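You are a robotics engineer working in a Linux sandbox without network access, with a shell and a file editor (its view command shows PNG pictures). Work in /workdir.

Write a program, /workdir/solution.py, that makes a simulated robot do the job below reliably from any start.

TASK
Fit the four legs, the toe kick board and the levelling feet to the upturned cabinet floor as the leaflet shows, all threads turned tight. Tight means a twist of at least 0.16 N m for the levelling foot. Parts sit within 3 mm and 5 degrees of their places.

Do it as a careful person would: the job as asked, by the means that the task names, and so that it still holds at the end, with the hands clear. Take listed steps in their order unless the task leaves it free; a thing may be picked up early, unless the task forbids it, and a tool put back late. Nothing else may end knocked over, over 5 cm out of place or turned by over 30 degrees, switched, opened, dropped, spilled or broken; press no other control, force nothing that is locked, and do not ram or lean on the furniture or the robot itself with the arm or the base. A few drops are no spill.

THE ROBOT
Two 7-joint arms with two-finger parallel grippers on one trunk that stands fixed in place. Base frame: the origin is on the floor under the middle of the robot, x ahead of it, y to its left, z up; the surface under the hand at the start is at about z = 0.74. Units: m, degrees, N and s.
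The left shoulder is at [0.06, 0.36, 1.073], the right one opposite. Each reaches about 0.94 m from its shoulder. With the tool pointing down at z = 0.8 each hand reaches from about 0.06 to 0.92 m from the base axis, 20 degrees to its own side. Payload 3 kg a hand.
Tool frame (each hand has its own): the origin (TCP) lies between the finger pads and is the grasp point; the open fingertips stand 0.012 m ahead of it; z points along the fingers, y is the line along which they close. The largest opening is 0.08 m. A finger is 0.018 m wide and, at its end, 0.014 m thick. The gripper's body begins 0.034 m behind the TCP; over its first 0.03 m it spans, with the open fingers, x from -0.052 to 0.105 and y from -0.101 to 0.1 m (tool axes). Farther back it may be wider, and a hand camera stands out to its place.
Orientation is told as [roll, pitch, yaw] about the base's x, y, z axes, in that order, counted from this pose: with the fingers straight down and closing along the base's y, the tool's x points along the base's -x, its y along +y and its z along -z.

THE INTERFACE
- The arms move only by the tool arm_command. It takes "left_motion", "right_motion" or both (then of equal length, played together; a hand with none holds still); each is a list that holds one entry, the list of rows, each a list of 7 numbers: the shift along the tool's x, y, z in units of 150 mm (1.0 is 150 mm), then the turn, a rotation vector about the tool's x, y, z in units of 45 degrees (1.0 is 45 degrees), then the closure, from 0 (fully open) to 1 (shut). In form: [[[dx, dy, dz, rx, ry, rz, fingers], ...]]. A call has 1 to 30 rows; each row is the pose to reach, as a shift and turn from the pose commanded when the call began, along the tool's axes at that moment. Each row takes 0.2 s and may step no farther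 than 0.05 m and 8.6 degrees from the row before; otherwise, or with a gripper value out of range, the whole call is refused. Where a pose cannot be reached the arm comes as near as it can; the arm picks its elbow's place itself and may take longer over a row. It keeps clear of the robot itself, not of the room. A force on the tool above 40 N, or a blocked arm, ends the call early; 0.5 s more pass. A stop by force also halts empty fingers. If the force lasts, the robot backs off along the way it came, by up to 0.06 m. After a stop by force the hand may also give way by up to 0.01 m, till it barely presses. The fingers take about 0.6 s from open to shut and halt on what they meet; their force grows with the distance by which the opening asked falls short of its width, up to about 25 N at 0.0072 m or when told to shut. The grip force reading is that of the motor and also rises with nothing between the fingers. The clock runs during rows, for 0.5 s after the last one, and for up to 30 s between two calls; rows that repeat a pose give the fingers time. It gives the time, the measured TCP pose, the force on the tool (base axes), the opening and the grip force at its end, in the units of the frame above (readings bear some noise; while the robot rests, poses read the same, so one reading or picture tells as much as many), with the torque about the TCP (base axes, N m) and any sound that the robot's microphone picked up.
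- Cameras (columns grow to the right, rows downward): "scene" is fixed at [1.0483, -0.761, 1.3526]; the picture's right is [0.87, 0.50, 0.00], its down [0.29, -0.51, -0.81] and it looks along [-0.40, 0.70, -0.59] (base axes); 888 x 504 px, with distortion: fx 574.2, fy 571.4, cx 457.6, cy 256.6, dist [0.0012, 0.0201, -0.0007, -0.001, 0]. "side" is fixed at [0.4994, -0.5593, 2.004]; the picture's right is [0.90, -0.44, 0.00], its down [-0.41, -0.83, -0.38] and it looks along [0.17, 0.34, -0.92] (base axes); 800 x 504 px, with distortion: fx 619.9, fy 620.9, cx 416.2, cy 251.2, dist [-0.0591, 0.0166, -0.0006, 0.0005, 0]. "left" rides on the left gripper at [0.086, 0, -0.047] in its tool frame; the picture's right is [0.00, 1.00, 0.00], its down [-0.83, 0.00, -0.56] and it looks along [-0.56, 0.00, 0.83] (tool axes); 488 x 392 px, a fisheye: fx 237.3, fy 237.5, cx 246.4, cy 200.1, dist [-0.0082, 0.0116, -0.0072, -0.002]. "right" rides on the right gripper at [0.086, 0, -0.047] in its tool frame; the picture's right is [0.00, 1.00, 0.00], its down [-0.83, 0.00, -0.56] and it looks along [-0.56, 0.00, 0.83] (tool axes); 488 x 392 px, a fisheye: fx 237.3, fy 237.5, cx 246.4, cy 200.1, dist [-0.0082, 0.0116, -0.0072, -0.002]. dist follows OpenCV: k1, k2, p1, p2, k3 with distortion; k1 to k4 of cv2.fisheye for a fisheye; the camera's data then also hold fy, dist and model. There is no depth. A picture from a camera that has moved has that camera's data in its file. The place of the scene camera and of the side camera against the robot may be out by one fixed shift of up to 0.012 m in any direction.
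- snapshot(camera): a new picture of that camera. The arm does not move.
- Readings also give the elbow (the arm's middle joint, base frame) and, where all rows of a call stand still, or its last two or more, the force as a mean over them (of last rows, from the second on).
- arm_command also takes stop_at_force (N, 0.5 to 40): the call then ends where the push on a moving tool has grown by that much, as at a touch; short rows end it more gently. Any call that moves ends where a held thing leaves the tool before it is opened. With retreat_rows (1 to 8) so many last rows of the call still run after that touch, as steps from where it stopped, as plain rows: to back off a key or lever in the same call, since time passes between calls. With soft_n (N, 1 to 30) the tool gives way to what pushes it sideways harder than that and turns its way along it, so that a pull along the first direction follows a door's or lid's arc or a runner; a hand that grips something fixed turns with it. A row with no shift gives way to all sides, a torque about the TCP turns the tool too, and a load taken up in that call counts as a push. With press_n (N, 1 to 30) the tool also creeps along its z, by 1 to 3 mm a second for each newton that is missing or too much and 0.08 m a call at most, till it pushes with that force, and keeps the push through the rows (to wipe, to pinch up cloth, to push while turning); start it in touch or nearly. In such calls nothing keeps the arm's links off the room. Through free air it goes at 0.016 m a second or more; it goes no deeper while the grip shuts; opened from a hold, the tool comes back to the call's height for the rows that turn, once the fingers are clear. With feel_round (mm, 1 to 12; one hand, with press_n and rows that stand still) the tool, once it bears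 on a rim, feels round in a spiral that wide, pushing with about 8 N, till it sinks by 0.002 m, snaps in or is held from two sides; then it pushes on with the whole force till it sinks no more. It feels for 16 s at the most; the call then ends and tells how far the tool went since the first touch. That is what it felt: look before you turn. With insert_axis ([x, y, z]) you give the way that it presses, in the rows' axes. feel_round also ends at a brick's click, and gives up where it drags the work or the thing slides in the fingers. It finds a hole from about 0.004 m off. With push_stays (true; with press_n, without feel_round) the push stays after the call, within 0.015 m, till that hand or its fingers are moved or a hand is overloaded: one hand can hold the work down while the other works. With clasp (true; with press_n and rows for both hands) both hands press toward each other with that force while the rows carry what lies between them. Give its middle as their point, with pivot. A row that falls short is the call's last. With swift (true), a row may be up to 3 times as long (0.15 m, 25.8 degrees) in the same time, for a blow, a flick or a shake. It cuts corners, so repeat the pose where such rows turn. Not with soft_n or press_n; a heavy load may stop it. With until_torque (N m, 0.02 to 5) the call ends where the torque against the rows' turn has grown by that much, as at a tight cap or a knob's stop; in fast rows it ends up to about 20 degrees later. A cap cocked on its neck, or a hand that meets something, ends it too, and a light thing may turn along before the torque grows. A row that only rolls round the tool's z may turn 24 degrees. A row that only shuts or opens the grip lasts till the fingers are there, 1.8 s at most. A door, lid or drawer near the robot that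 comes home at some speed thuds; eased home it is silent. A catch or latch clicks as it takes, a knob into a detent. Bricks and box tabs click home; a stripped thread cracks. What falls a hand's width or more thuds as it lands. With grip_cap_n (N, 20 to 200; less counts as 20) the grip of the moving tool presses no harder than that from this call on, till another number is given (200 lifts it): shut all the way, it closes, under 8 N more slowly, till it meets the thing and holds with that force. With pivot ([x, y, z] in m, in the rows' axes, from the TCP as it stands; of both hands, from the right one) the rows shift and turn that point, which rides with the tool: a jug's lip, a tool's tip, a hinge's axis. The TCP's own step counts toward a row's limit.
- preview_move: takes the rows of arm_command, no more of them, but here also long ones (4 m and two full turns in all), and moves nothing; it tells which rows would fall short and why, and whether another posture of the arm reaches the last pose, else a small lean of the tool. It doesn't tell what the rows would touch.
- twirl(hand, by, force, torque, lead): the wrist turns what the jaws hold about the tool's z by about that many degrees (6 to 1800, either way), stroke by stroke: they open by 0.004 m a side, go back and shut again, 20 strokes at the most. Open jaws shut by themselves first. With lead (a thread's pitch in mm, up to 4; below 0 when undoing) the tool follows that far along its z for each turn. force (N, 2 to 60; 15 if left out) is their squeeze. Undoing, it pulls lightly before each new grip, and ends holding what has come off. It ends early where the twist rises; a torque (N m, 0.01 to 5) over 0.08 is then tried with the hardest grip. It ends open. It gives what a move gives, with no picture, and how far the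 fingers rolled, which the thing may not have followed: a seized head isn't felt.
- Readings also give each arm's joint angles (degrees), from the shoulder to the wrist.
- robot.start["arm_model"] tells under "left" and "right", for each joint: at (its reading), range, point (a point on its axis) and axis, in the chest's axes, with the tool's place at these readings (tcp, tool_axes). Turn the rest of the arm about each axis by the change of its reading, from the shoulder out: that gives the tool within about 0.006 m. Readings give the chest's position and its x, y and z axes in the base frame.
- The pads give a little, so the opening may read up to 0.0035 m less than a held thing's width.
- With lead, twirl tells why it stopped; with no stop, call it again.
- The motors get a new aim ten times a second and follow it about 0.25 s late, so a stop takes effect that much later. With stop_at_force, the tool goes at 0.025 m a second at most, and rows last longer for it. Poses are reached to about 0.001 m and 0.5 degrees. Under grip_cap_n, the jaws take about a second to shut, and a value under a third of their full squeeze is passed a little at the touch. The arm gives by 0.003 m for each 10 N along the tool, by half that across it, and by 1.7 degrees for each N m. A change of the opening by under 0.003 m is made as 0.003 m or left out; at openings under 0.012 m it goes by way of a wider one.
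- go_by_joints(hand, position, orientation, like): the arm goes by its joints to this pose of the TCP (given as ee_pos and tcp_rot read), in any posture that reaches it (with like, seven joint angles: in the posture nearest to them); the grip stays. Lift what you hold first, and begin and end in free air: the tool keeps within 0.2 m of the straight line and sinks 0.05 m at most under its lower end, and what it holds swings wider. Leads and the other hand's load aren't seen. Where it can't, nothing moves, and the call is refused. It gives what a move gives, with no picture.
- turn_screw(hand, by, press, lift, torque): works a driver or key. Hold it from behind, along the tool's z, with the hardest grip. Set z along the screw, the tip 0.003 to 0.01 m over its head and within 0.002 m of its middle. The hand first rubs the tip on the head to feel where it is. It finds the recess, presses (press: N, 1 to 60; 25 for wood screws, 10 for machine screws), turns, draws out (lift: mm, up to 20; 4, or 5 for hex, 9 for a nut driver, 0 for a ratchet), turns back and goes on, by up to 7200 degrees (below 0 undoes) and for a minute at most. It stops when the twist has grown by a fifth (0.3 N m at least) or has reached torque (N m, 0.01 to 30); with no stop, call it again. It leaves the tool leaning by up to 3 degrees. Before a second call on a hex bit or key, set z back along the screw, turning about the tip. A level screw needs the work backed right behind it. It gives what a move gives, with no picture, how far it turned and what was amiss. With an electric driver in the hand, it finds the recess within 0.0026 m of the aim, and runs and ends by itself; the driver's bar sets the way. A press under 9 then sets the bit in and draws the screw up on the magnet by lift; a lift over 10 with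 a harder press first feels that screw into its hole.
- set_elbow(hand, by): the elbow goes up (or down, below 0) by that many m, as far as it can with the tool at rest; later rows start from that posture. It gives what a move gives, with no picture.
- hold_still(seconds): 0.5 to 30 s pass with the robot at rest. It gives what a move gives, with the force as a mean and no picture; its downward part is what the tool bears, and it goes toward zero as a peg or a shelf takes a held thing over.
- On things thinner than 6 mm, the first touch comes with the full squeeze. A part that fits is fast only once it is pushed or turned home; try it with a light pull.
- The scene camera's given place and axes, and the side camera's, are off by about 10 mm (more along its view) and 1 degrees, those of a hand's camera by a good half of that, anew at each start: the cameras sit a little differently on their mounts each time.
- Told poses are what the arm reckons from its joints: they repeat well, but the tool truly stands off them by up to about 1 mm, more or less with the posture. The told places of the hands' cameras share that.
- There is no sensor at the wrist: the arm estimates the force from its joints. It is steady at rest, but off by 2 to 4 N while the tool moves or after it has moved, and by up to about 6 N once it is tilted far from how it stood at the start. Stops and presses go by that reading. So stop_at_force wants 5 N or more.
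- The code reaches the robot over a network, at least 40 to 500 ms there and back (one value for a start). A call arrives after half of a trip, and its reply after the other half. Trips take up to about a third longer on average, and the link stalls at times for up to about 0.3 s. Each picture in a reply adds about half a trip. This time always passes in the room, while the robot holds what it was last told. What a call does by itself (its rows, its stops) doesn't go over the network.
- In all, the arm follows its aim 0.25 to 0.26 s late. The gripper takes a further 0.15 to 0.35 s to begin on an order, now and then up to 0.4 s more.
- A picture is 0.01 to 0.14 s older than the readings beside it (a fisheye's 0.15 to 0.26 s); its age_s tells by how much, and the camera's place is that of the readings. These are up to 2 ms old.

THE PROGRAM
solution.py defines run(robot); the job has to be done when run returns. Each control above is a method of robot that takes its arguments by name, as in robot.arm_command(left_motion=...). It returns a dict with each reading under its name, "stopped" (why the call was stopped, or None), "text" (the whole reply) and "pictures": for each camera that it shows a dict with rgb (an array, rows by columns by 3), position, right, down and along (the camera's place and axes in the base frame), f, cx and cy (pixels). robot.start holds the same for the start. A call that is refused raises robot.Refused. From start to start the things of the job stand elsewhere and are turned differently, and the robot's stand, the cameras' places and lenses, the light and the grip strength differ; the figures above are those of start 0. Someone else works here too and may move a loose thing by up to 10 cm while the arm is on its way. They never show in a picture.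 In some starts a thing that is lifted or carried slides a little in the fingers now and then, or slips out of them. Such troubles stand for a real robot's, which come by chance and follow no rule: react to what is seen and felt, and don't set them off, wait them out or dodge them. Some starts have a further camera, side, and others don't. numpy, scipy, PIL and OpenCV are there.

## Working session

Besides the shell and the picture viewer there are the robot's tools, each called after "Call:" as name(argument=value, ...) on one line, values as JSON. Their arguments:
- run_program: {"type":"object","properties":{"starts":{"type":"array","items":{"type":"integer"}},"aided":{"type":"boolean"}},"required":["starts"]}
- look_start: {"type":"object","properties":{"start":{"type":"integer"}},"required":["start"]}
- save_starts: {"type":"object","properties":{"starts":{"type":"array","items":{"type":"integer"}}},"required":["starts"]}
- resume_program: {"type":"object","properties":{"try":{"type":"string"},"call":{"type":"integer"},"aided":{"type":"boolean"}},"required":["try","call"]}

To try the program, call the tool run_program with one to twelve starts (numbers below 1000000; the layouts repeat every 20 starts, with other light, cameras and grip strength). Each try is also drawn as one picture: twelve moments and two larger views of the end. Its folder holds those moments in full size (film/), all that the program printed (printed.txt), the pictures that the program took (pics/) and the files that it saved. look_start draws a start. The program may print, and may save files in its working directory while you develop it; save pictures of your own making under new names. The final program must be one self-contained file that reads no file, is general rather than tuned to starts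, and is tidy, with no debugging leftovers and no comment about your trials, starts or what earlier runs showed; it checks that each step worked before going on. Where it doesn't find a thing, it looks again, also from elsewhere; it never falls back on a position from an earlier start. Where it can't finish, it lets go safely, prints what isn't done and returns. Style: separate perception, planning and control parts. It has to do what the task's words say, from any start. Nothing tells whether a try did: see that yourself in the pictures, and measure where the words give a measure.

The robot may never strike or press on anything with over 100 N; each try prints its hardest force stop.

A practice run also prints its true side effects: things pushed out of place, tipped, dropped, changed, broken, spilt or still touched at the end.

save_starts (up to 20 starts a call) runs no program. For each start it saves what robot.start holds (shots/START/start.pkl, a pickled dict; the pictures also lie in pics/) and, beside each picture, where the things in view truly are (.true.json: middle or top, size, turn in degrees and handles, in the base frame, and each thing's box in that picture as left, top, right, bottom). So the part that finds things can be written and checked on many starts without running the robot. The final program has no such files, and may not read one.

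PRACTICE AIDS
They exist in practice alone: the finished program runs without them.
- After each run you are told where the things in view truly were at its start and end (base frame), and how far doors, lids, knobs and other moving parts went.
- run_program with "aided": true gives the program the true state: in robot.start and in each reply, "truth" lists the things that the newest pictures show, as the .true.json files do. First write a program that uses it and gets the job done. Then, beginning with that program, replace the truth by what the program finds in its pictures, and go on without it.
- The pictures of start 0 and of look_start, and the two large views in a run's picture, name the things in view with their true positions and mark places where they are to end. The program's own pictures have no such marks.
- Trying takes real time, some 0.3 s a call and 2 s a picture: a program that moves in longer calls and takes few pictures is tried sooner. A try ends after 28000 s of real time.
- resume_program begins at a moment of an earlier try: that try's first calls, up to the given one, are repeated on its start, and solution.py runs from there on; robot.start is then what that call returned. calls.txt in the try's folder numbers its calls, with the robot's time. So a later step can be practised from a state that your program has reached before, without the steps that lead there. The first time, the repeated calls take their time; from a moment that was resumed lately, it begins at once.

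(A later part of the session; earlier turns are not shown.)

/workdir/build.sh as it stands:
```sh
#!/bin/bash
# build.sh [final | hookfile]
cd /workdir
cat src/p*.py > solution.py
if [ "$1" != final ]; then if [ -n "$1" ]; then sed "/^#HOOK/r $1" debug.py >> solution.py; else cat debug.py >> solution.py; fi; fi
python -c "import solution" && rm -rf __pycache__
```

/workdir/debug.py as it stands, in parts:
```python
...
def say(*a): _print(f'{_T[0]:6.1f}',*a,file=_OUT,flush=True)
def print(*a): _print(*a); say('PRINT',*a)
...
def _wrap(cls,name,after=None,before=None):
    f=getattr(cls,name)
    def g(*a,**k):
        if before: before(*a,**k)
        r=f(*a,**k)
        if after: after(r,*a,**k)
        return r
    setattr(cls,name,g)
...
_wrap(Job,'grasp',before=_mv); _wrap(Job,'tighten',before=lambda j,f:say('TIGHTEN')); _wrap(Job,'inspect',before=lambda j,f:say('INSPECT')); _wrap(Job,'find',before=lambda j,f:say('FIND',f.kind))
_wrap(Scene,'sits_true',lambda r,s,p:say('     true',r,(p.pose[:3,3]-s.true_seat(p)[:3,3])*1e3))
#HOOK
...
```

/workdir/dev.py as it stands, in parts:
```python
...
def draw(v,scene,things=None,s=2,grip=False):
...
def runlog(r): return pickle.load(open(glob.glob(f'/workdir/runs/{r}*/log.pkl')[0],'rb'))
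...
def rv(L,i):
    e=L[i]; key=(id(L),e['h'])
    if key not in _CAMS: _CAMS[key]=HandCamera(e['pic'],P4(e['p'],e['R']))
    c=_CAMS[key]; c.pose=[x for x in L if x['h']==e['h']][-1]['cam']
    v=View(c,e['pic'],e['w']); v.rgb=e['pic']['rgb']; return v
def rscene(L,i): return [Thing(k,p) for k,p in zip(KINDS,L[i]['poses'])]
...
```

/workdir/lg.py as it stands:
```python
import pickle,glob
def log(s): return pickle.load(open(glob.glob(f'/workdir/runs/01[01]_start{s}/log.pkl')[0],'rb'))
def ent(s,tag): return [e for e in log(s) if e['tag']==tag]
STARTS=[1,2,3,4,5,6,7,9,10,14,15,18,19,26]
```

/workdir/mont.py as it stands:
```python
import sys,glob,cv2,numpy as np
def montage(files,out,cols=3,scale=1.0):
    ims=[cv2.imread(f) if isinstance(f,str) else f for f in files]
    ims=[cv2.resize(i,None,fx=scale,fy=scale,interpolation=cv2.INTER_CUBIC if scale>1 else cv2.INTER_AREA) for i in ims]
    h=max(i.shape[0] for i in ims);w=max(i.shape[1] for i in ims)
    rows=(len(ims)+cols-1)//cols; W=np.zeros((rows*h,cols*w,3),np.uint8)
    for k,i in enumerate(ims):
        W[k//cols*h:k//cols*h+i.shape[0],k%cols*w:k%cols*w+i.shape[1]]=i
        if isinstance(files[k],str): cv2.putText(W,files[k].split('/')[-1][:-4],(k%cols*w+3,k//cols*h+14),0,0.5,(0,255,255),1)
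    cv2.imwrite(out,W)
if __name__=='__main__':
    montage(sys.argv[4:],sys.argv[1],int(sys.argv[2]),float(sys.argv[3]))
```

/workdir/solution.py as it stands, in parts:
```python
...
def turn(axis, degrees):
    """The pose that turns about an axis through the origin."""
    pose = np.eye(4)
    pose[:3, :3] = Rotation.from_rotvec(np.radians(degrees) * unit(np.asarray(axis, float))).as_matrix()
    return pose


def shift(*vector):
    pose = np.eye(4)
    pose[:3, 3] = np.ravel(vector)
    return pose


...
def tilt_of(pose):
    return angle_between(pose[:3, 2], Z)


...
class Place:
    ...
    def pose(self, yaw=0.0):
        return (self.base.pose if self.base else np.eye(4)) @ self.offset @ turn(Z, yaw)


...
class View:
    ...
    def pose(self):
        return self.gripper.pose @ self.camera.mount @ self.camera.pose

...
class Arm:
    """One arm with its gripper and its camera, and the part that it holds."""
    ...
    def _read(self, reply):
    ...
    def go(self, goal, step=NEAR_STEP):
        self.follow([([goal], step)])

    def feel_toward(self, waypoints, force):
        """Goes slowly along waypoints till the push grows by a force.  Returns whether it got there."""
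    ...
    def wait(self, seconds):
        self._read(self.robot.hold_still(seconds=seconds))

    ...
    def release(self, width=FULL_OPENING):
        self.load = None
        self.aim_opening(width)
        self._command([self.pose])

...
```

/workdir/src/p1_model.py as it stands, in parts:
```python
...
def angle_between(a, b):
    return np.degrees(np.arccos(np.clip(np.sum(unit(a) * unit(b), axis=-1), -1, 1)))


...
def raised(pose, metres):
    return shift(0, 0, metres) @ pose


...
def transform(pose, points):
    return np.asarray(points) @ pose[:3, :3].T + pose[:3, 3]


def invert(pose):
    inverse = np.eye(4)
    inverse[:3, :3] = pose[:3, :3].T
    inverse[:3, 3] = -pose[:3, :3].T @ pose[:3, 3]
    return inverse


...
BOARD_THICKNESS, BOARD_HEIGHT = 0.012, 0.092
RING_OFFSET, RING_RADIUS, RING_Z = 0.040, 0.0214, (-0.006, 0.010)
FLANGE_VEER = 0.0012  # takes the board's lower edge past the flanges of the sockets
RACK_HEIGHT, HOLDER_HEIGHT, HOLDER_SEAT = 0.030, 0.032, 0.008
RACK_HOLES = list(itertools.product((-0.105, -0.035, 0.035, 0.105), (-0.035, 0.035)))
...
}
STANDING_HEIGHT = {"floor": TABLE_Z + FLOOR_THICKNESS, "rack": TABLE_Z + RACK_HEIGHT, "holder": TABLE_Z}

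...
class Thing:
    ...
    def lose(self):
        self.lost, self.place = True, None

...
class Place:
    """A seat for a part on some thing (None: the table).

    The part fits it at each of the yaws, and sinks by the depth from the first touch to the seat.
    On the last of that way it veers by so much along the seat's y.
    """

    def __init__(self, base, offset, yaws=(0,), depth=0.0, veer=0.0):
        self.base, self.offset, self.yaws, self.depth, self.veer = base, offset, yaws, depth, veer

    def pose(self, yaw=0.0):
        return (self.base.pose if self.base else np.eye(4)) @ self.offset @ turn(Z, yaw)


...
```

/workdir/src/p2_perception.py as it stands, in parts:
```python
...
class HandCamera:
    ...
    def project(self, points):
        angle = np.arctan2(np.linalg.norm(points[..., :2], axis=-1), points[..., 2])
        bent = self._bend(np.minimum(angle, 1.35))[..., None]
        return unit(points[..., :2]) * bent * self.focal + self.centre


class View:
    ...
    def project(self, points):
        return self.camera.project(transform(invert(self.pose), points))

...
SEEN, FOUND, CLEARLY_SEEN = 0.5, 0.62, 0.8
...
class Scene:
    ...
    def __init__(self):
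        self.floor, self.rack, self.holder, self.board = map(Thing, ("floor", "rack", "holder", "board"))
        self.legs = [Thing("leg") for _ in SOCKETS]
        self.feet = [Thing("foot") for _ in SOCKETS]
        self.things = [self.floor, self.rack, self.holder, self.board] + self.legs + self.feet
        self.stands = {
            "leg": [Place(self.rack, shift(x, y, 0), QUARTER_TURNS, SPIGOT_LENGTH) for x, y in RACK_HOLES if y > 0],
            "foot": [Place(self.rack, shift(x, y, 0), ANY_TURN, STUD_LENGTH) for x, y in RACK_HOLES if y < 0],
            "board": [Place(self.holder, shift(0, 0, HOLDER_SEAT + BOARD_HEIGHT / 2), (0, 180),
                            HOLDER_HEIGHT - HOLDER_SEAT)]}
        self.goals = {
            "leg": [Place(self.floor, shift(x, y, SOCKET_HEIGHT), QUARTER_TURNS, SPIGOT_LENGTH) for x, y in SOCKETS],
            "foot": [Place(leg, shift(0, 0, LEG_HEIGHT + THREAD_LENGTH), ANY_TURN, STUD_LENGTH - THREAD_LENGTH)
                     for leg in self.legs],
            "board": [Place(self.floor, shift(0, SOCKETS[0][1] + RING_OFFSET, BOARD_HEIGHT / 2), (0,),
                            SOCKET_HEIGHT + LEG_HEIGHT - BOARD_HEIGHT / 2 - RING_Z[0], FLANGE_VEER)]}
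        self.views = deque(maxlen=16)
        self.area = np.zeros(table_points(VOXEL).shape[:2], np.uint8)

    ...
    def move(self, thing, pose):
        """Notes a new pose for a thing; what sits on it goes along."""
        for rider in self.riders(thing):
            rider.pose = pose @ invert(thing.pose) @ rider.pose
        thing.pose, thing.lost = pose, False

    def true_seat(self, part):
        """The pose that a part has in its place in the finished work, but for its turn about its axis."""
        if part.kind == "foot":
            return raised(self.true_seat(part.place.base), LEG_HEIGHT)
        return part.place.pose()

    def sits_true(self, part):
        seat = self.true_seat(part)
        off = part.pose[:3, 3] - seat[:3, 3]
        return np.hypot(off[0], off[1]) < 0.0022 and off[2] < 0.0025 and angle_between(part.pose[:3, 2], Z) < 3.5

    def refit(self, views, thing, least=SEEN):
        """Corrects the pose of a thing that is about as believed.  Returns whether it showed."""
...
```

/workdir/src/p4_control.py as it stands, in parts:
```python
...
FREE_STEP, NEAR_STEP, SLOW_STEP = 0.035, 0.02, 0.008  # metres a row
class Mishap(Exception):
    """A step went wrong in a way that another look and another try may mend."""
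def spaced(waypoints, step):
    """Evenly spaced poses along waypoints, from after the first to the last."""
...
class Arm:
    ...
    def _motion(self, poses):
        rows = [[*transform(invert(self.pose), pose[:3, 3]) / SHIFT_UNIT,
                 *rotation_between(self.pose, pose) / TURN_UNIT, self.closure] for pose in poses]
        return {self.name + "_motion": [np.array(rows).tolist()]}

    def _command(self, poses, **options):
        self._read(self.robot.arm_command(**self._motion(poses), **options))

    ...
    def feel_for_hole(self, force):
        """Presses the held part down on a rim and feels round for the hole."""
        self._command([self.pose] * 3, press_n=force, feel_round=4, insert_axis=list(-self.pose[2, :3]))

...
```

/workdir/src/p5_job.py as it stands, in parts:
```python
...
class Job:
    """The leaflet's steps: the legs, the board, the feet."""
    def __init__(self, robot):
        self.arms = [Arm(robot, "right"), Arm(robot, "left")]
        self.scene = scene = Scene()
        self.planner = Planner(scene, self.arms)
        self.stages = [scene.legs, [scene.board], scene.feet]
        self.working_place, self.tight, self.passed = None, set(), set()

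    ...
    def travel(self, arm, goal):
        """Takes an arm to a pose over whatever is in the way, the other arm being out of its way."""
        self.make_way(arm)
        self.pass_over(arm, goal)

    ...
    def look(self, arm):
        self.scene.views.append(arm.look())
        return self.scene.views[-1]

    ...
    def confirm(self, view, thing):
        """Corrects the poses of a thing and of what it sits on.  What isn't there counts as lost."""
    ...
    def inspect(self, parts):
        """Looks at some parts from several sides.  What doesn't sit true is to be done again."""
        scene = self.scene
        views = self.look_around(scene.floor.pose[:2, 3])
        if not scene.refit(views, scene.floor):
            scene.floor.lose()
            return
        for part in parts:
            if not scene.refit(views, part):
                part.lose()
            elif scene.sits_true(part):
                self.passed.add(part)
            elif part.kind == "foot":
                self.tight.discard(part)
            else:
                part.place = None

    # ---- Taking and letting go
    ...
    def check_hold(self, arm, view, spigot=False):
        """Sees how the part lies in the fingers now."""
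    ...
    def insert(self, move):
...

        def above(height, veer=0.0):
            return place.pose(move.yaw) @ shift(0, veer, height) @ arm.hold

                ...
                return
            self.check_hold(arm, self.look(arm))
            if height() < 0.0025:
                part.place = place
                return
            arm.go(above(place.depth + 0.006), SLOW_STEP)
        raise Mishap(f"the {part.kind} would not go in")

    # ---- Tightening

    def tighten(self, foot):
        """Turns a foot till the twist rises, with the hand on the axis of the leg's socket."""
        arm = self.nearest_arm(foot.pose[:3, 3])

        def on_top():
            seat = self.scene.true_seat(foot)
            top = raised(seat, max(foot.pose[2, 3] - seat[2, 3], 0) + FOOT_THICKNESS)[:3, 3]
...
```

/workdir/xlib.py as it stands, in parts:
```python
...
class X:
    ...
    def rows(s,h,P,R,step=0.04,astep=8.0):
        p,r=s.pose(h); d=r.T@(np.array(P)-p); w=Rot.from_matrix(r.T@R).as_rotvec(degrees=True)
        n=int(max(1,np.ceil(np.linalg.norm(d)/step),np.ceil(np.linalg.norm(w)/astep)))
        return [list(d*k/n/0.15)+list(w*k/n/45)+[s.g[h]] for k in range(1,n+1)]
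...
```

Call:
run_program(starts=[2], aided=true)

```text
start 2: the program ran to its end; ended at 868 s after 264 calls; force stops 0; side effects: none; picture: runs/016_start2/film.png
truly, at the start (base frame, m): cabinet floor middle [0.752, -0.207, 0.76], turned -85.0 degrees; cabinet leg middle [0.655, 0.135, 0.798], turned -90.0 degrees; cabinet leg middle [0.725, 0.135, 0.798], turned -90.0 degrees; cabinet leg middle [0.795, 0.135, 0.798], turned -90.0 degrees; cabinet leg middle [0.865, 0.135, 0.798], turned -90.0 degrees; toe kick board middle [0.76, -0.473, 0.794], turned 180.0 degrees; levelling foot middle [0.655, 0.065, 0.765], turned -90.0 degrees; levelling foot middle [0.725, 0.065, 0.765], turned -90.0 degrees; levelling foot middle [0.795, 0.065, 0.765], turned -90.0 degrees; levelling foot middle [0.865, 0.065, 0.765], turned -90.0 degrees
truly, at the end (base frame, m): cabinet floor middle [0.7, -0.213, 0.76], turned -90.0 degrees; cabinet leg middle [0.625, -0.318, 0.808], turned -89.0 degrees; cabinet leg middle [0.775, -0.318, 0.808], turned -90.0 degrees; cabinet leg middle [0.625, -0.108, 0.808], turned -90.0 degrees; cabinet leg middle [0.775, -0.109, 0.808], turned -89.0 degrees; toe kick board middle [0.787, -0.213, 0.806], turned -90.0 degrees; levelling foot middle [0.625, -0.318, 0.848], turned 151.0 degrees; levelling foot middle [0.775, -0.318, 0.848], turned -119.0 degrees; levelling foot middle [0.625, -0.108, 0.848], turned -179.0 degrees; levelling foot middle [0.775, -0.109, 0.848], turned -119.0 degrees
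```

```bash
cd /workdir && grep -n "board\|INSPECT\|true\|TIGHTEN\|twirl\|PRINT\|END" runs/016_start2/out.txt | cut -c1-250 | tail -n +2; sed -n '/MOVE.*board/,/INSPECT/p' runs/016_start2/out.txt | grep arm_command | cut -c1-200
```

```text
76: 212.7 INSPECT
79: 236.3      true True [0.2 0.5 0.1]
81: 236.3      true True [-1.1  0.1  0.7]
83: 236.3      true True [0.8 0.1 0.6]
85: 236.3      true True [-0.1 -0.3  0.2]
86: 236.3 MOVE call 116 board right cost 0.16 [ 760.7 -499.9  818.2] tilt 0 roll -33 -> [ 814.1 -212.4  828. ] tilt 0 roll 34 floor
88: 242.5   v34 refit board True q0.97/1 [ 759.4 -473.2  795. ] err[-0.6 -0.2  1. ] y-179.8/180 t1.2/0
90: 251.5   v35 held board True q0.97/2 [ 760.  -472.6  833. ] err[-0.   0.4  1. ] y-179.4/-180 t0.9/1 in tool [-1.3 -0.2 25.2]
91: 258.5   v36 held board True q0.96/2 [ 785.1 -210.1  889.5] err[0.1 1.9 0.5] y-89.7/-90 t0.3/0 in tool [-1.3 -0.2 25.2]
93: 260.7   v37 held board True q0.96/2 [ 785.4 -213.4  865. ] err[-0.6  1.6  1. ] y-89.7/-90 t0.2/0 in tool [-1.3 -0.2 25.2]
98: 268.4   v38 held board True q0.90/2 [ 787.2 -210.5  806.9] err[0.2 2.5 0.9] y-90.1/-90 t0.4/1 in tool [-1.2 -0.2 25.2]
100: 272.6   v39 refit board True q0.98/1 [ 787.3 -211.1  806.9] err[ 0.3  1.9 -0.1] y-90.1/-90 t1.4/1
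101: 272.6 INSPECT
103: 292.9   v43 refit board True q0.85/1 [ 786.  -212.   806.5] err[-1.   1.  -0.5] y-90.1/-90 t1.0/1
104: 292.9      true True [-0.1  0.5  2.2]
166: 423.6 TIGHTEN
170: 492.2     227 twirl {'hand': 'right', 'by': 720, 'force': 20, 'torque': 0.3, 'lead': 4.0} [0.6243, -0.3184, 0.8699] F [0.6, 1.3, 0.2] w 0.0735 ['fingers rolled: 720.0', 'strokes: 6']
171: 530.9     228 twirl {'hand': 'right', 'by': 720, 'force': 20, 'torque': 0.3, 'lead': 4.0} [0.6245, -0.3183, 0.8669] F [-0.1, 0.9, 0.2] w 0.0732 ['fingers rolled: 355.0', 'strokes: 5', 'stopped: the twist at the wrist rose to the torque asked for
174: 532.8 TIGHTEN
178: 595.5     235 twirl {'hand': 'right', 'by': 720, 'force': 20, 'torque': 0.3, 'lead': 4.0} [0.7744, -0.3182, 0.8701] F [1.0, 1.3, 0.2] w 0.0735 ['fingers rolled: 720.0', 'strokes: 6']
179: 634.8     236 twirl {'hand': 'right', 'by': 720, 'force': 20, 'torque': 0.3, 'lead': 4.0} [0.7745, -0.3179, 0.8672] F [0.9, 1.3, 0.4] w 0.0732 ['fingers rolled: 361.0', 'strokes: 5', 'stopped: the twist at the wrist rose to the torque asked for'
182: 636.8 TIGHTEN
186: 698.0     243 twirl {'hand': 'right', 'by': 720, 'force': 20, 'torque': 0.3, 'lead': 4.0} [0.6248, -0.108, 0.8698] F [0.3, 1.1, 0.1] w 0.0735 ['fingers rolled: 720.0', 'strokes: 6']
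187: 737.2     244 twirl {'hand': 'right', 'by': 720, 'force': 20, 'torque': 0.3, 'lead': 4.0} [0.6254, -0.1086, 0.8667] F [1.2, 1.1, 0.3] w 0.0735 ['fingers rolled: 346.0', 'strokes: 5', 'stopped: the twist at the wrist rose to the torque asked for'
190: 739.1 TIGHTEN
194: 800.3     251 twirl {'hand': 'right', 'by': 720, 'force': 20, 'torque': 0.3, 'lead': 4.0} [0.7752, -0.1076, 0.8696] F [1.2, 3.1, 1.0] w 0.0734 ['fingers rolled: 720.0', 'strokes: 6']
195: 840.0     252 twirl {'hand': 'right', 'by': 720, 'force': 20, 'torque': 0.3, 'lead': 4.0} [0.7756, -0.1074, 0.8669] F [0.8, 2.8, -0.1] w 0.0732 ['fingers rolled: 351.0', 'strokes: 5', 'stopped: the twist at the wrist rose to the torque asked for
198: 842.0 INSPECT
201: 861.8      true True [ 0.2  0.7 -0.8]
203: 861.8      true True [-0.2  1.2 -0.8]
205: 861.8      true True [-0.3 -0.5 -0.8]
207: 861.8      true True [-0.2 -0.5 -1.1]
208: 867.4 END cpu 30
 247.6     120 arm_command {'stop_at_force': 10} [0.759, -0.5007, 0.8194] F [2.3, 1.4, 0.2] w 0.04 []
 265.8     130 arm_command {'stop_at_force': 10} [0.8143, -0.2141, 0.8353] F [1.1, 2.0, -2.7] w 0.012 []
 267.3     131 arm_command {'stop_at_force': 10} [0.8154, -0.2127, 0.8321] F [2.6, 1.4, 1.3] w 0.012 ['stopped in row 2 (right hand): FORCE; ']
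 268.4     132 arm_command {'stop_at_force': 15} [0.8154, -0.2127, 0.8321] F [1.6, 2.4, 7.6] w 0.012 []
```

```bash
cd /workdir && cat > t8.py <<'E'
from dev import *
import sys
L=runlog(sys.argv[1]); ims=[]
for i in [int(a) for a in sys.argv[2].split(',')]:
    v=rv(L,i); S=rscene(L,i)
    print([ (t['centre'],t['yaw'],t['tilt'],t.get('size')) for t in L[i]['truth'] if 'board' in t['name'] or 'floor' in t['name']])
    for x in (-.105,.105):
        u=v.project(transform(S[0].pose,(x,.109,.01))).astype(int); x0,y0=np.clip(u-40,0,None)
        im=draw(v,S,[S[3]],s=5)[y0*5:y0*5+400,x0*5:x0*5+400]
        ims.append(cv2.copyMakeBorder(im,0,400-im.shape[0],0,400-im.shape[1],0))
mont.montage(ims,'pics/m.png',4,1)
E
python t8.py 016_start2 40,41,42,43
```

```text
[([0.7, -0.213, 0.76], -90.0, 0, [0.304, 0.26, 0.04]), ([0.787, -0.213, 0.807], -90.0, 1, [0.304, 0.068, 0.092])]
[([0.7, -0.213, 0.76], -90.0, 0, [0.304, 0.26, 0.04]), ([0.787, -0.213, 0.807], -90.0, 1, [0.304, 0.068, 0.092])]
[([0.7, -0.213, 0.76], -90.0, 0, [0.304, 0.26, 0.04]), ([0.787, -0.213, 0.807], -90.0, 1, [0.304, 0.068, 0.092])]
[([0.7, -0.213, 0.76], -90.0, 0, [0.304, 0.26, 0.04]), ([0.787, -0.213, 0.807], -90.0, 1, [0.304, 0.068, 0.092])]
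```

View /workdir/pics/m.png

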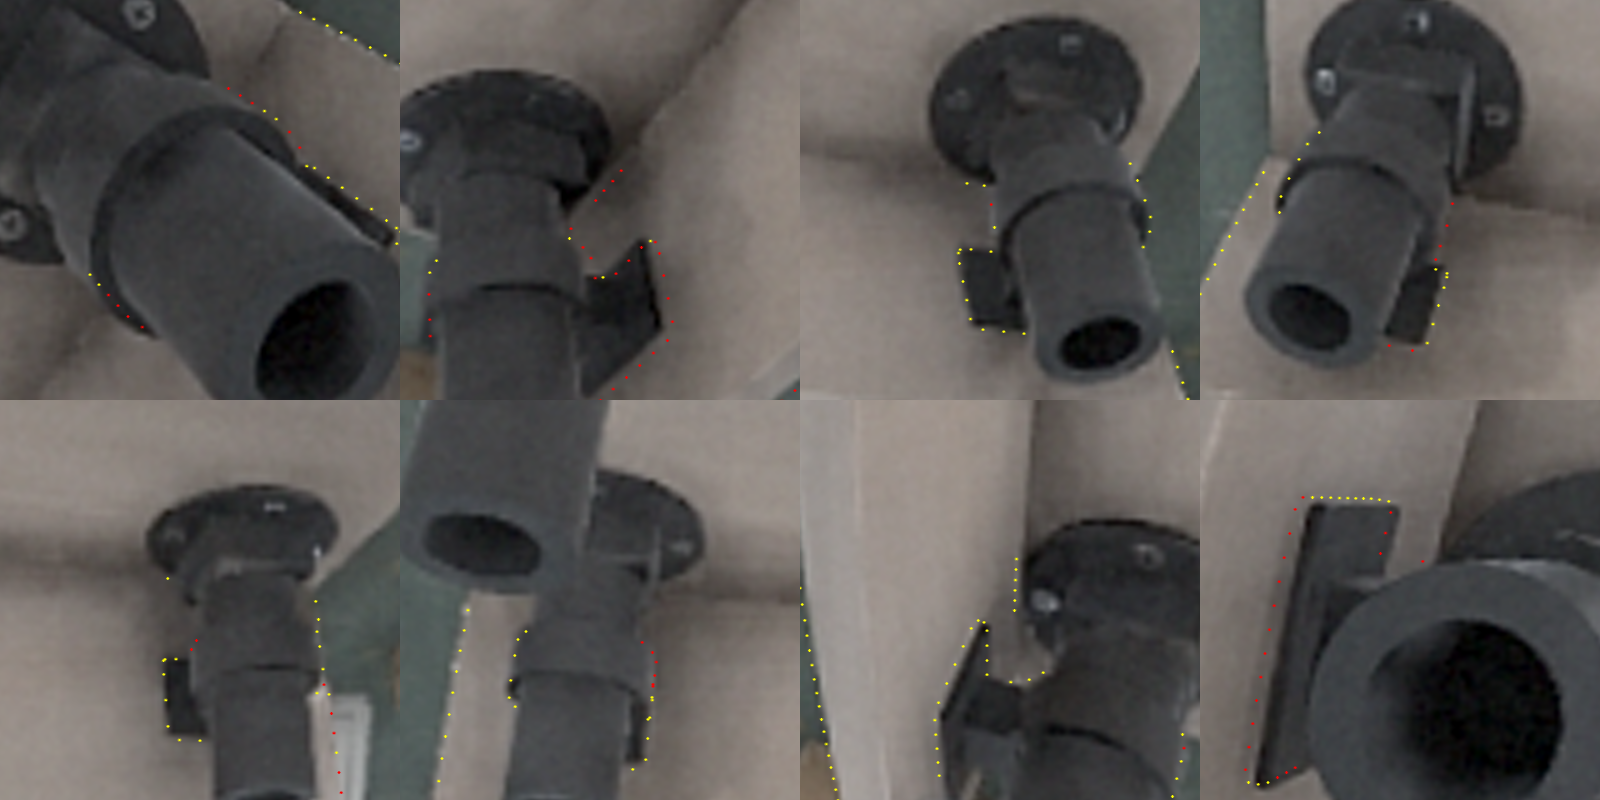

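```bash
cd /workdir && sed -n '125,133p' runs/016_start2/calls.txt && cat src/p*.py > solution.py && cat >> solution.py <<'E'

def run(robot):
    np.set_printoptions(precision=1,suppress=True)
    a=Arm.__new__(Arm); a.robot=robot; a.name='right'; a.closure=1.0; a.load=None; a._read(robot.start)
    P=a.pose.copy(); print(P[:3,3]*1e3, tilt_of(P))
    def tr():
        T=robot.snapshot(camera='right')['truth']
        return [(t['name'][-5:],[round(x*1e3) for x in t['centre']],t['tilt']) for t in T if 'board' in t['name'] or ('leg' in t['name'] and t['centre'][0]>.7)]
    def at(z,dx=0,dy=0,lean=0):
        Q=P.copy(); Q[:3,3]=P[0,3]+dx,P[1,3]+dy,z
        c=Q[:3,3]-[0,0,.025]
        return shift(c)@turn(Y,lean)@shift(-c)@Q
    a.feel_toward([at(.84)],15); a.feel_toward([at(.84)],15)
    for dx,dy,lean in [(0,0,0),(.001,0,0),(.002,0,0),(.003,0,0),(.004,0,0),(.002,.002,0),(.002,-.002,0),(.001,0,-1.5),(.001,0,-3),(0,0,-3)]:
        a.go(at(.84,dx,dy,lean),.008)
        F0=robot.hold_still(seconds=.5)['right_ft_force']
        a.feel_toward([at(.827,dx,dy,lean)],20)
        r=robot.hold_still(seconds=.5); a._read(r)
        print(dx,dy,lean,a.pose[:3,3]*1e3,F0,r['right_ft_force'],r['right_moment'],tr())
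E
```

```text
125 258.5 s arm_command
126 258.7 s snapshot
127 260.7 s arm_command
128 260.9 s snapshot
129 262.7 s arm_command
130 265.8 s arm_command
131 267.3 s arm_command
132 268.4 s arm_command
133 268.7 s snapshot
```

Call:
resume_program(try="016_start2", call=129, aided=true)

```text
start 2: the program ran to its end; ended at 329 s after 52 calls; force stops 0; side effects: cl kick is still touched; picture: runs/017_start2/film.png
truly, at the start (base frame, m): cabinet floor middle [0.752, -0.207, 0.76], turned -85.0 degrees; cabinet leg middle [0.655, 0.135, 0.798], turned -90.0 degrees; cabinet leg middle [0.725, 0.135, 0.798], turned -90.0 degrees; cabinet leg middle [0.795, 0.135, 0.798], turned -90.0 degrees; cabinet leg middle [0.865, 0.135, 0.798], turned -90.0 degrees; toe kick board middle [0.76, -0.473, 0.794], turned 180.0 degrees; levelling foot middle [0.655, 0.065, 0.765], turned -90.0 degrees; levelling foot middle [0.725, 0.065, 0.765], turned -90.0 degrees; levelling foot middle [0.795, 0.065, 0.765], turned -90.0 degrees; levelling foot middle [0.865, 0.065, 0.765], turned -90.0 degrees
truly, at the end (base frame, m): cabinet floor middle [0.7, -0.213, 0.76], turned -90.0 degrees; cabinet leg middle [0.625, -0.318, 0.808], turned -90.0 degrees; cabinet leg middle [0.774, -0.319, 0.808], turned -90.0 degrees; cabinet leg middle [0.625, -0.108, 0.808], turned -91.0 degrees; cabinet leg middle [0.775, -0.109, 0.808], turned -90.0 degrees; toe kick board middle [0.787, -0.214, 0.806], turned -90.0 degrees; levelling foot middle [0.655, 0.065, 0.765], turned -90.0 degrees; levelling foot middle [0.725, 0.065, 0.765], turned -90.0 degrees; levelling foot middle [0.795, 0.065, 0.765], turned -90.0 degrees; levelling foot middle [0.865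, 0.065, 0.765], turned -90.0 degrees; leaflet middle [1.086, -0.141, 0.873], turned -80.0 degrees
[ 814.8 -215.4  887.7] 179.49009829756065
0 0 0 [ 814.3 -217.2  826.1] [3.2, 7.8, 14.5] [1.2, 1.4, -1.9] [0.08, 0.19, 0.06] [('t leg', [773, -320, 809], 3), ('t leg', [776, -110, 809], 2), ('board', [786, -216, 807], 1)]
0.001 0 0 [ 815.9 -215.2  827. ] [0.8, 0.8, -2.7] [0.5, 0.1, -2.6] [0.0, 0.02, 0.25] [('t leg', [775, -319, 808], 0), ('t leg', [776, -109, 808], 0), ('board', [788, -214, 807], 1)]
0.002 0 0 [ 816.9 -215.2  826.5] [-0.6, 0.0, -1.7] [-0.6, 1.2, -0.9] [-0.04, -0.02, 0.18] [('t leg', [776, -319, 809], 2), ('t leg', [776, -109, 809], 2), ('board', [789, -214, 807], 1)]
0.003 0 0 [ 817.1 -215.4  826.7] [1.6, 1.6, -1.5] [-0.6, 1.4, -1.9] [-0.16, 0.12, 0.21] [('t leg', [776, -319, 808], 2), ('t leg', [778, -109, 809], 5), ('board', [789, -214, 807], 1)]
0.004 0 0 [ 818.1 -215.   826.5] [0.5, 1.4, -3.8] [-2.0, 1.7, -0.1] [-0.17, 0.28, 0.23] [('t leg', [778, -319, 809], 5), ('t leg', [778, -109, 809], 5), ('board', [790, -214, 807], 1)]
0.002 0.002 0 [ 816.9 -213.5  826.1] [-1.1, 2.1, -1.1] [-0.1, 0.0, -0.7] [0.04, 0.11, 0.28] [('t leg', [776, -317, 808], 2), ('t leg', [778, -107, 809], 5), ('board', [789, -212, 807], 1)]
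0.002 -0.002 0 [ 817.  -217.2  827. ] [1.5, 2.0, -2.0] [-0.2, 3.0, -0.8] [-0.08, 0.1, 0.29] [('t leg', [776, -320, 809], 3), ('t leg', [778, -111, 809], 5), ('board', [789, -216, 808], 1)]
0.001 0 -1.5 [ 815.4 -214.9  827.7] [0.5, 0.9, -2.2] [1.0, 1.2, -0.2] [-0.04, 0.0, 0.15] [('t leg', [775, -319, 808], 0), ('t leg', [776, -109, 808], 0), ('board', [788, -214, 808], 2)]
0.001 0 -3 [ 814.8 -215.   827.8] [1.5, 2.5, -3.2] [0.9, 1.0, -2.4] [0.0, 0.05, 0.2] [('t leg', [775, -319, 808], 0), ('t leg', [776, -109, 808], 1), ('board', [788, -214, 807], 3)]
0 0 -3 [ 813.2 -215.4  826.9] [1.8, 0.8, -2.0] [-0.2, 1.5, -1.5] [-0.14, -0.08, 0.27] [('t leg', [774, -319, 808], 1), ('t leg', [775, -109, 808], 0), ('board', [787, -214, 806], 3)]
```

```bash
cd /workdir && sed -n '86,104p' runs/016_start2/out.txt | cut -c1-190; sed -n '/MOVE.*board/,/MOVE.*foot/p' runs/014_start2/out.txt | grep "floor" | cut -c1-150
```

```text
 236.3 MOVE call 116 board right cost 0.16 [ 760.7 -499.9  818.2] tilt 0 roll -33 -> [ 814.1 -212.4  828. ] tilt 0 roll 34 floor
 242.5   v34 refit holder True q0.94/1 [ 759.4 -500.7  740. ] y-179.8 t0.0
 242.5   v34 refit board True q0.97/1 [ 759.4 -473.2  795. ] err[-0.6 -0.2  1. ] y-179.8/180 t1.2/0
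 247.6     120 arm_command {'stop_at_force': 10} [0.759, -0.5007, 0.8194] F [2.3, 1.4, 0.2] w 0.04 []
 251.5   v35 held board True q0.97/2 [ 760.  -472.6  833. ] err[-0.   0.4  1. ] y-179.4/-180 t0.9/1 in tool [-1.3 -0.2 25.2]
 258.5   v36 held board True q0.96/2 [ 785.1 -210.1  889.5] err[0.1 1.9 0.5] y-89.7/-90 t0.3/0 in tool [-1.3 -0.2 25.2]
 258.5   v36 refit floor True q0.90/1 [ 698.7 -212.7  760.3] err[-1.3  0.3  0.3] y-90.1/-90 t0.0/0
 260.7   v37 held board True q0.96/2 [ 785.4 -213.4  865. ] err[-0.6  1.6  1. ] y-89.7/-90 t0.2/0 in tool [-1.3 -0.2 25.2]
 260.7   v37 refit floor True q0.77/1 [ 699.3 -212.7  760.4] err[-0.7  0.3  0.4] y-90.0/-90 t0.1/0
 265.8     130 arm_command {'stop_at_force': 10} [0.8143, -0.2141, 0.8353] F [1.1, 2.0, -2.7] w 0.012 []
 267.3     131 arm_command {'stop_at_force': 10} [0.8154, -0.2127, 0.8321] F [2.6, 1.4, 1.3] w 0.012 ['stopped in row 2 (right hand): FORCE; ']
 268.4     132 arm_command {'stop_at_force': 15} [0.8154, -0.2127, 0.8321] F [1.6, 2.4, 7.6] w 0.012 []
 268.4   v38 held board True q0.90/2 [ 787.2 -210.5  806.9] err[0.2 2.5 0.9] y-90.1/-90 t0.4/1 in tool [-1.2 -0.2 25.2]
 272.6   v39 refit floor True q0.84/1 [ 700.2 -212.6  760.7] err[0.2 0.4 0.7] y-89.9/-90 t0.1/0
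 272.6   v39 refit board True q0.98/1 [ 787.3 -211.1  806.9] err[ 0.3  1.9 -0.1] y-90.1/-90 t1.4/1
 272.6 INSPECT
 292.9   v43 refit floor True q0.94/1 [ 699.1 -212.9  760.3] err[-0.9  0.1  0.3] y-89.8/-90 t0.1/0
 292.9   v43 refit board True q0.85/1 [ 786.  -212.   806.5] err[-1.   1.  -0.5] y-90.1/-90 t1.0/1
 292.9      true True [-0.1  0.5  2.2]
 219.7 MOVE call 103 board right cost 0.16 [ 760.4 -500.   818.2] tilt 0 roll -33 -> [ 815.1 -213.8  827.8] tilt 0 roll 34 floor
 238.4   v32 refit floor True q0.88/1 [ 698.7 -212.6  760.3] err[-1.3  0.4  0.3] y-90.4/-90 t0.0/0
 240.6   v33 refit floor True q0.77/1 [ 699.2 -212.4  760.2] err[-0.8  0.6  0.2] y-90.2/-90 t0.0/0
 250.8   v35 refit floor True q0.85/1 [ 699.6 -212.3  760.1] err[-0.4  0.7  0.1] y-90.2/-90 t0.0/0
 261.6   v37 refit floor True q0.80/1 [ 700.3 -212.1  760.7] err[0.3 0.9 0.7] y-90.1/-90 t0.1/0
```

```bash
cd /workdir && cat src/p*.py > solution.py && cat >> solution.py <<'E'

def run(robot):
    np.set_printoptions(precision=1,suppress=True)
    a=Arm.__new__(Arm); a.robot=robot; a.name='right'; a.closure=1.0; a.load=None; a._read(robot.start)
    a.wait(.5); P=a.pose.copy(); print(P[:3,3]*1e3, tilt_of(P)); P[:2,3]=.8143,-.2132
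    def tr():
        T=robot.snapshot(camera='right')['truth']
        return [(t['name'][-3:],[round(x*1e3) for x in t['centre']],t['tilt']) for t in T if 'board' in t['name'] or ('leg' in t['name'] and t['centre'][0]>.7)]
    def at(z,dx=0,dy=0,lean=0):
        Q=P.copy(); Q[:3,3]=P[0,3]+dx,P[1,3]+dy,z
        c=Q[:3,3]-[0,0,.025]
        return shift(c)@turn(Y,lean)@shift(-c)@Q
    a.go(at(.888)); a.feel_toward([at(.84)],15); a.feel_toward([at(.84)],15); print(tr())
    for dx,dy,lean in [(-.001,0,0),(0,0,0),(.001,0,0),(.002,0,0),(.003,0,0),(.001,0,-1.5),(0,0,-1.5),(0,0,-3)]:
        a.go(at(.838,dx,dy,lean),.008)
        F0=robot.hold_still(seconds=.5)['right_ft_force']
        a.feel_toward([at(.822,dx,dy,lean)],10)
        r=robot.hold_still(seconds=.5); a._read(r)
        print(dx,dy,lean,a.pose[:3,3]*1e3,F0,r['right_ft_force'],r['right_moment'],tr())
    a.release(.04); a.wait(1); print(tr())
E
```

```text
(no output)
```

Call:
resume_program(try="016_start2", call=129, aided=true)

```text
start 2: the program ran to its end; ended at 323 s after 48 calls; force stops 0; side effects: none; picture: runs/018_start2/film.png
truly, at the start (base frame, m): cabinet floor middle [0.752, -0.207, 0.76], turned -85.0 degrees; cabinet leg middle [0.655, 0.135, 0.798], turned -90.0 degrees; cabinet leg middle [0.725, 0.135, 0.798], turned -90.0 degrees; cabinet leg middle [0.795, 0.135, 0.798], turned -90.0 degrees; cabinet leg middle [0.865, 0.135, 0.798], turned -90.0 degrees; toe kick board middle [0.76, -0.473, 0.794], turned 180.0 degrees; levelling foot middle [0.655, 0.065, 0.765], turned -90.0 degrees; levelling foot middle [0.725, 0.065, 0.765], turned -90.0 degrees; levelling foot middle [0.795, 0.065, 0.765], turned -90.0 degrees; levelling foot middle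 [0.865, 0.065, 0.765], turned -90.0 degrees
truly, at the end (base frame, m): cabinet floor middle [0.7, -0.213, 0.76], turned -90.0 degrees; cabinet leg middle [0.625, -0.318, 0.808], turned -89.0 degrees; cabinet leg middle [0.774, -0.318, 0.808], turned -90.0 degrees; cabinet leg middle [0.625, -0.108, 0.808], turned -91.0 degrees; cabinet leg middle [0.775, -0.108, 0.808], turned -90.0 degrees; toe kick board middle [0.787, -0.213, 0.803], turned -90.0 degrees; levelling foot middle [0.655, 0.065, 0.765], turned -90.0 degrees; levelling foot middle [0.725, 0.065, 0.765], turned -90.0 degrees; levelling foot middle [0.795, 0.065, 0.765], turned -90.0 degrees; levelling foot middle [0.865, 0.065, 0.765], turned -90.0 degrees; leaflet middle [1.086, -0.141, 0.873], turned -80.0 degrees
[ 814.8 -215.4  887.6] 179.49009829756065
[('leg', [774, -318, 808], 0), ('leg', [775, -108, 808], 0), ('ard', [786, -213, 815], 0)]
-0.001 0 0 [ 813.4 -213.1  833.4] [2.2, 0.0, -1.8] [2.2, 2.0, -0.2] [-0.08, 0.13, 0.07] [('leg', [774, -318, 808], 1), ('leg', [775, -108, 808], 0), ('ard', [786, -213, 808], 0)]
0 0 0 [ 815.  -213.2  831.7] [2.0, 0.9, -2.9] [1.8, 2.3, -2.1] [-0.14, 0.23, 0.11] [('leg', [774, -318, 808], 0), ('leg', [775, -108, 808], 0), ('ard', [787, -213, 807], 1)]
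0.001 0 0 [ 815.8 -213.9  831.4] [1.0, 0.9, -1.4] [0.5, 1.2, -1.3] [0.03, 0.17, 0.15] [('leg', [775, -318, 808], 0), ('leg', [776, -108, 808], 0), ('ard', [788, -213, 806], 0)]
0.002 0 0 [ 816.3 -212.8  829. ] [1.9, -0.5, -2.0] [-0.1, 0.3, -2.2] [0.04, 0.08, 0.33] [('leg', [775, -318, 808], 0), ('leg', [776, -108, 808], 1), ('ard', [789, -212, 804], 0)]
0.003 0 0 [ 816.7 -213.7  828.9] [0.1, 3.1, -2.6] [0.8, 0.5, -1.2] [0.1, 0.26, 0.23] [('leg', [776, -318, 808], 1), ('leg', [777, -108, 809], 3), ('ard', [789, -213, 804], 0)]
0.001 0 -1.5 [ 815.4 -213.2  829. ] [2.0, 0.6, -2.8] [1.2, -0.5, -0.3] [0.18, 0.06, 0.17] [('leg', [775, -318, 808], 0), ('leg', [776, -108, 808], 0), ('ard', [788, -213, 804], 1)]
0 0 -1.5 [ 814.1 -213.3  828.4] [2.2, 1.8, -0.5] [2.1, 1.0, 0.3] [0.04, 0.14, 0.04] [('leg', [774, -318, 808], 0), ('leg', [775, -108, 808], 0), ('ard', [787, -213, 803], 1)]
0 0 -3 [ 813.7 -213.4  828.9] [0.0, 2.0, -1.2] [-1.0, -0.8, 6.0] [0.04, 0.17, 0.18] [('leg', [774, -318, 808], 0), ('leg', [775, -108, 808], 0), ('ard', [787, -213, 803], 3)]
[('leg', [774, -318, 808], 0), ('leg', [775, -108, 808], 0), ('ard', [787, -213, 803], 3)]
```

```bash
cd /workdir
python - <<'E'
p='/workdir/src/p1_model.py'; s=open(p).read()
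s=s.replace("FLANGE_VEER = 0.0012  # takes the board's lower edge past the flanges of the sockets\n","")
s=s.replace("    On the last of that way it veers by so much along the seat's y.\n","    The veer is a small change of its pose on the last of that way.\n")
s=s.replace("depth=0.0, veer=0.0):","depth=0.0, veer=np.eye(4)):")
s=s.replace('''STANDING_HEIGHT = {''','''# Swung out about its upper edge, the board gets its lower edge past the flanges of the sockets.
BOARD_VEER = shift(0, 0, BOARD_HEIGHT / 2) @ turn(X, 1.5) @ shift(0, 0, -BOARD_HEIGHT / 2)
STANDING_HEIGHT = {''')
open(p,'w').write(s)
p='/workdir/src/p2_perception.py'; s=open(p).read()
s=s.replace("FLANGE_VEER","BOARD_VEER")
s=s.replace('''    def sits_true(self, part):
        seat = self.true_seat(part)
        off = part.pose[:3, 3] - seat[:3, 3]
        return np.hypot(off[0], off[1]) < 0.0022 and off[2] < 0.0025 and angle_between(part.pose[:3, 2], Z) < 3.5
''','''    def misfit(self, part):
        """How far a part sits off its place, as a share of what is allowed."""
        off = part.pose[:3, 3] - self.true_seat(part)[:3, 3]
        return max(np.hypot(off[0], off[1]) / 0.003, off[2] / 0.0025, tilt_of(part.pose) / 5)
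''')
open(p,'w').write(s)
p='/workdir/src/p5_job.py'; s=open(p).read()
s=s.replace('''            elif scene.sits_true(part):
                self.passed.add(part)
            elif part.kind == "foot":
                self.tight.discard(part)
            else:
                part.place = None
''','''            elif scene.misfit(part) < 0.7 + 0.15 * self.redone[part]:
                self.passed.add(part)
            else:
                self.redone[part] += 1
                self.tight.discard(part)
                if part.kind != "foot":
                    part.place = None
''')
s=s.replace("self.working_place, self.tight, self.passed = None, set(), set()","self.working_place, self.tight, self.passed, self.redone = None, set(), set(), Counter()")
a=s.index("        def above(height, veer"); b=s.index("    # ---- Tightening")
s=s[:a]+'''        def above(height, veers=0):
            return raised(place.pose(move.yaw), height) @ np.linalg.matrix_power(place.veer, veers) @ arm.hold

        def line_up(height):
            view = self.look(arm)
            self.check_hold(arm, view)
            self.confirm(view, place.base.root)
            if place.base.place:
                self.scene.refit([view], place.base, CLEARLY_SEEN)
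            arm.go(above(height))

        def height():
            return part.pose[2, 3] - place.pose()[2, 3]

        def push(goal):
            return arm.feel_toward([goal], 10) or arm.feel_toward([goal], 14)

        self.travel(arm, above(place.depth + 0.03))
        line_up(place.depth + 0.006)
        for attempt in range(4):
            line_up(place.depth + 0.003)
            push(above(0.007))
            if attempt and height() > place.depth - 0.003:
                arm.feel_for_hole(12)
            if height() < place.depth - 0.003:
                push(above(0.007, 1 + attempt // 2))
                push(above(-0.002, 1 + attempt // 2))
            self.check_hold(arm, self.look(arm))
            if height() < 0.0012 + 0.001 * attempt:
                part.place = place
                return
            arm.go(above(place.depth + 0.006), SLOW_STEP)
        raise Mishap(f"the {part.kind} would not go in")

'''+s[b:]
open(p,'w').write(s)
p='/workdir/debug.py'; s=open(p).read()
s=s.replace("_wrap(Scene,'sits_true',lambda r,s,p:say('     true',r,","_wrap(Scene,'misfit',lambda r,s,p:say('     misfit',round(r,2),")
open(p,'w').write(s)
E
cat > h_drop.py <<'E'
import random as _rnd
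_RNG=_rnd.Random(); _DROPS={'leg':4,'board':1,'foot':4}; _DONE=set(); _follow=Arm.follow
def _inject(arm,stretches):
    part=arm.load
    if part and part not in _DONE and _DROPS[part.kind]>0 and len(stretches)==3:
        _DONE.add(part); _DROPS[part.kind]-=1
        poses=[arm.pose]
        for w,st in stretches: poses+=spaced([poses[-1],*w],st)
        poses=poses[1:]; k=_RNG.randint(1,len(poses)-1); rows=(poses+poses[-1:]*3)[:k+2]
        while len(rows)>28: arm._command(rows[:10]); rows=rows[10:]
        m=arm._motion(rows)
        for r in m[arm.name+'_motion'][0][-3:]: r[6]=max(0,1-(arm.opening+.012)/.08)
        arm.load=None; arm._read(arm.robot.arm_command(**m)); arm.closure=r[6]
        part.pose=arm.pose@invert(arm.hold); part.lose(); say('INJECT',part.kind,k,len(poses),arm.pose[:3,3]*1e3)
        raise Mishap('injected drop')
    _follow(arm,stretches)
Arm.follow=_inject
def _nt(j,f): j.tight.add(f); j.passed.add(f)
Job.tighten=_nt
E
./build.sh h_drop.py
```

```text
(no output)
```

Call:
run_program(starts=[4,5,6], aided=true)

```text
start 4: the program ran to its end; ended at 767 s after 342 calls; force stops 0; side effects: none; picture: runs/019_start4/film.png
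truly, at the start (base frame, m): cabinet floor middle [0.82, -0.198, 0.76], turned -79.0 degrees; cabinet leg middle [0.655, 0.135, 0.798], turned -90.0 degrees; cabinet leg middle [0.725, 0.135, 0.798], turned -90.0 degrees; cabinet leg middle [0.795, 0.135, 0.798], turned -90.0 degrees; cabinet leg middle [0.865, 0.135, 0.798], turned -90.0 degrees; toe kick board middle [0.76, -0.472, 0.794], turned -180.0 degrees; levelling foot middle [0.655, 0.065, 0.765], turned -90.0 degrees; levelling foot middle [0.725, 0.065, 0.765], turned -90.0 degrees; levelling foot middle [0.795, 0.065, 0.765], turned -90.0 degrees; levelling foot middle [0.865, 0.065, 0.765], turned -90.0 degrees
truly, at the end (base frame, m): cabinet floor middle [0.695, -0.204, 0.76], turned -90.0 degrees; cabinet leg middle [0.749, -0.247, 0.775], turned -26.0 degrees; cabinet leg middle [0.619, -0.309, 0.808], turned -92.0 degrees; cabinet leg middle [0.77, -0.1, 0.808], turned 0.0 degrees; cabinet leg middle [0.62, -0.099, 0.808], turned -91.0 degrees; toe kick board middle [0.76, -0.472, 0.794], turned -180.0 degrees; levelling foot middle [0.655, 0.065, 0.765], turned -90.0 degrees; levelling foot middle [0.725, 0.065, 0.765], turned -90.0 degrees; levelling foot middle [0.795, 0.065, 0.765], turned -90.0 degrees; levelling foot middle [0.865, 0.065, 0.765], turned -90.0 degrees
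Trying again: injected drop
Trying again: injected drop
Trying again: injected drop
Trying again: the fingers did not get round the leg
Trying again: the fingers did not get round the leg
Trying again: the fingers did not get round the leg
Trying again: the fingers did not get round the leg
Trying again: the fingers did not get round the leg
Trying again: injected drop
Not done, since a part lies where no hand can take it: 4 x leg, 1 x board, 4 x foot

start 5: the program ran to its end; ended at 760 s after 368 calls; force stops 0; side effects: none; picture: runs/019_start5/film.png
truly, at the start (base frame, m): cabinet floor middle [0.728, -0.185, 0.76], turned -84.0 degrees; cabinet leg middle [0.655, 0.135, 0.798], turned -90.0 degrees; cabinet leg middle [0.725, 0.135, 0.798], turned -90.0 degrees; cabinet leg middle [0.795, 0.135, 0.798], turned -90.0 degrees; cabinet leg middle [0.865, 0.135, 0.798], turned -90.0 degrees; toe kick board middle [0.76, -0.472, 0.794], turned -180.0 degrees; levelling foot middle [0.655, 0.065, 0.765], turned -90.0 degrees; levelling foot middle [0.725, 0.065, 0.765], turned -90.0 degrees; levelling foot middle [0.795, 0.065, 0.765], turned -90.0 degrees; levelling foot middle [0.865, 0.065, 0.765], turned -90.0 degrees
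truly, at the end (base frame, m): cabinet floor middle [0.694, -0.2, 0.76], turned -90.0 degrees; cabinet leg middle [0.77, -0.305, 0.808], turned -90.0 degrees; cabinet leg middle [0.619, -0.306, 0.808], turned -90.0 degrees; cabinet leg middle [0.619, -0.095, 0.808], turned 0.0 degrees; cabinet leg middle [0.769, -0.095, 0.808], turned -1.0 degrees; toe kick board middle [0.769, -0.343, 0.765], turned -156.0 degrees; levelling foot middle [0.655, 0.065, 0.765], turned -90.0 degrees; levelling foot middle [0.724, 0.064, 0.765], turned -89.0 degrees; levelling foot middle [0.796, 0.065, 0.765], turned -91.0 degrees; levelling foot middle [0.865, 0.065, 0.765], turned -90.0 degrees
Trying again: injected drop
Trying again: injected drop
Trying again: injected drop
Trying again: injected drop
Trying again: the leg cannot be put anywhere as it is held
Trying again: the leg cannot be put anywhere as it is held
Trying again: the leg is not where it was
Trying again: injected drop
Not done, since a part lies where no hand can take it: 1 x board, 4 x foot

start 6: the program ran to its end; ended at 490 s after 198 calls; force stops 0; side effects: none; picture: runs/019_start6/film.png
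truly, at the start (base frame, m): cabinet floor middle [0.746, -0.179, 0.76], turned -87.0 degrees; cabinet leg middle [0.655, 0.135, 0.798], turned -90.0 degrees; cabinet leg middle [0.725, 0.135, 0.798], turned -90.0 degrees; cabinet leg middle [0.795, 0.135, 0.798], turned -90.0 degrees; cabinet leg middle [0.865, 0.135, 0.798], turned -90.0 degrees; toe kick board middle [0.76, -0.473, 0.794], turned 180.0 degrees; levelling foot middle [0.655, 0.065, 0.765], turned -90.0 degrees; levelling foot middle [0.725, 0.065, 0.765], turned -90.0 degrees; levelling foot middle [0.795, 0.065, 0.765], turned -90.0 degrees; levelling foot middle [0.865, 0.065, 0.765], turned -90.0 degrees
truly, at the end (base frame, m): cabinet floor middle [0.698, -0.207, 0.76], turned -90.0 degrees; cabinet leg middle [0.614, -0.018, 0.757], turned 62.0 degrees; cabinet leg middle [0.623, -0.312, 0.808], turned -91.0 degrees; cabinet leg middle [0.765, -0.019, 0.757], turned -85.0 degrees; cabinet leg middle [0.677, 0.008, 0.757], turned -94.0 degrees; toe kick board middle [0.76, -0.473, 0.794], turned 180.0 degrees; levelling foot middle [0.656, 0.064, 0.765], turned -92.0 degrees; levelling foot middle [0.724, 0.066, 0.765], turned -91.0 degrees; levelling foot middle [0.795, 0.065, 0.765], turned -90.0 degrees; levelling foot middle [0.865, 0.065, 0.765], turned -90.0 degrees
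Trying again: injected drop
Trying again: injected drop
Trying again: injected drop
Trying again: injected drop
Not done, since a leg is not to be found: 4 x leg, 1 x board, 4 x foot
```

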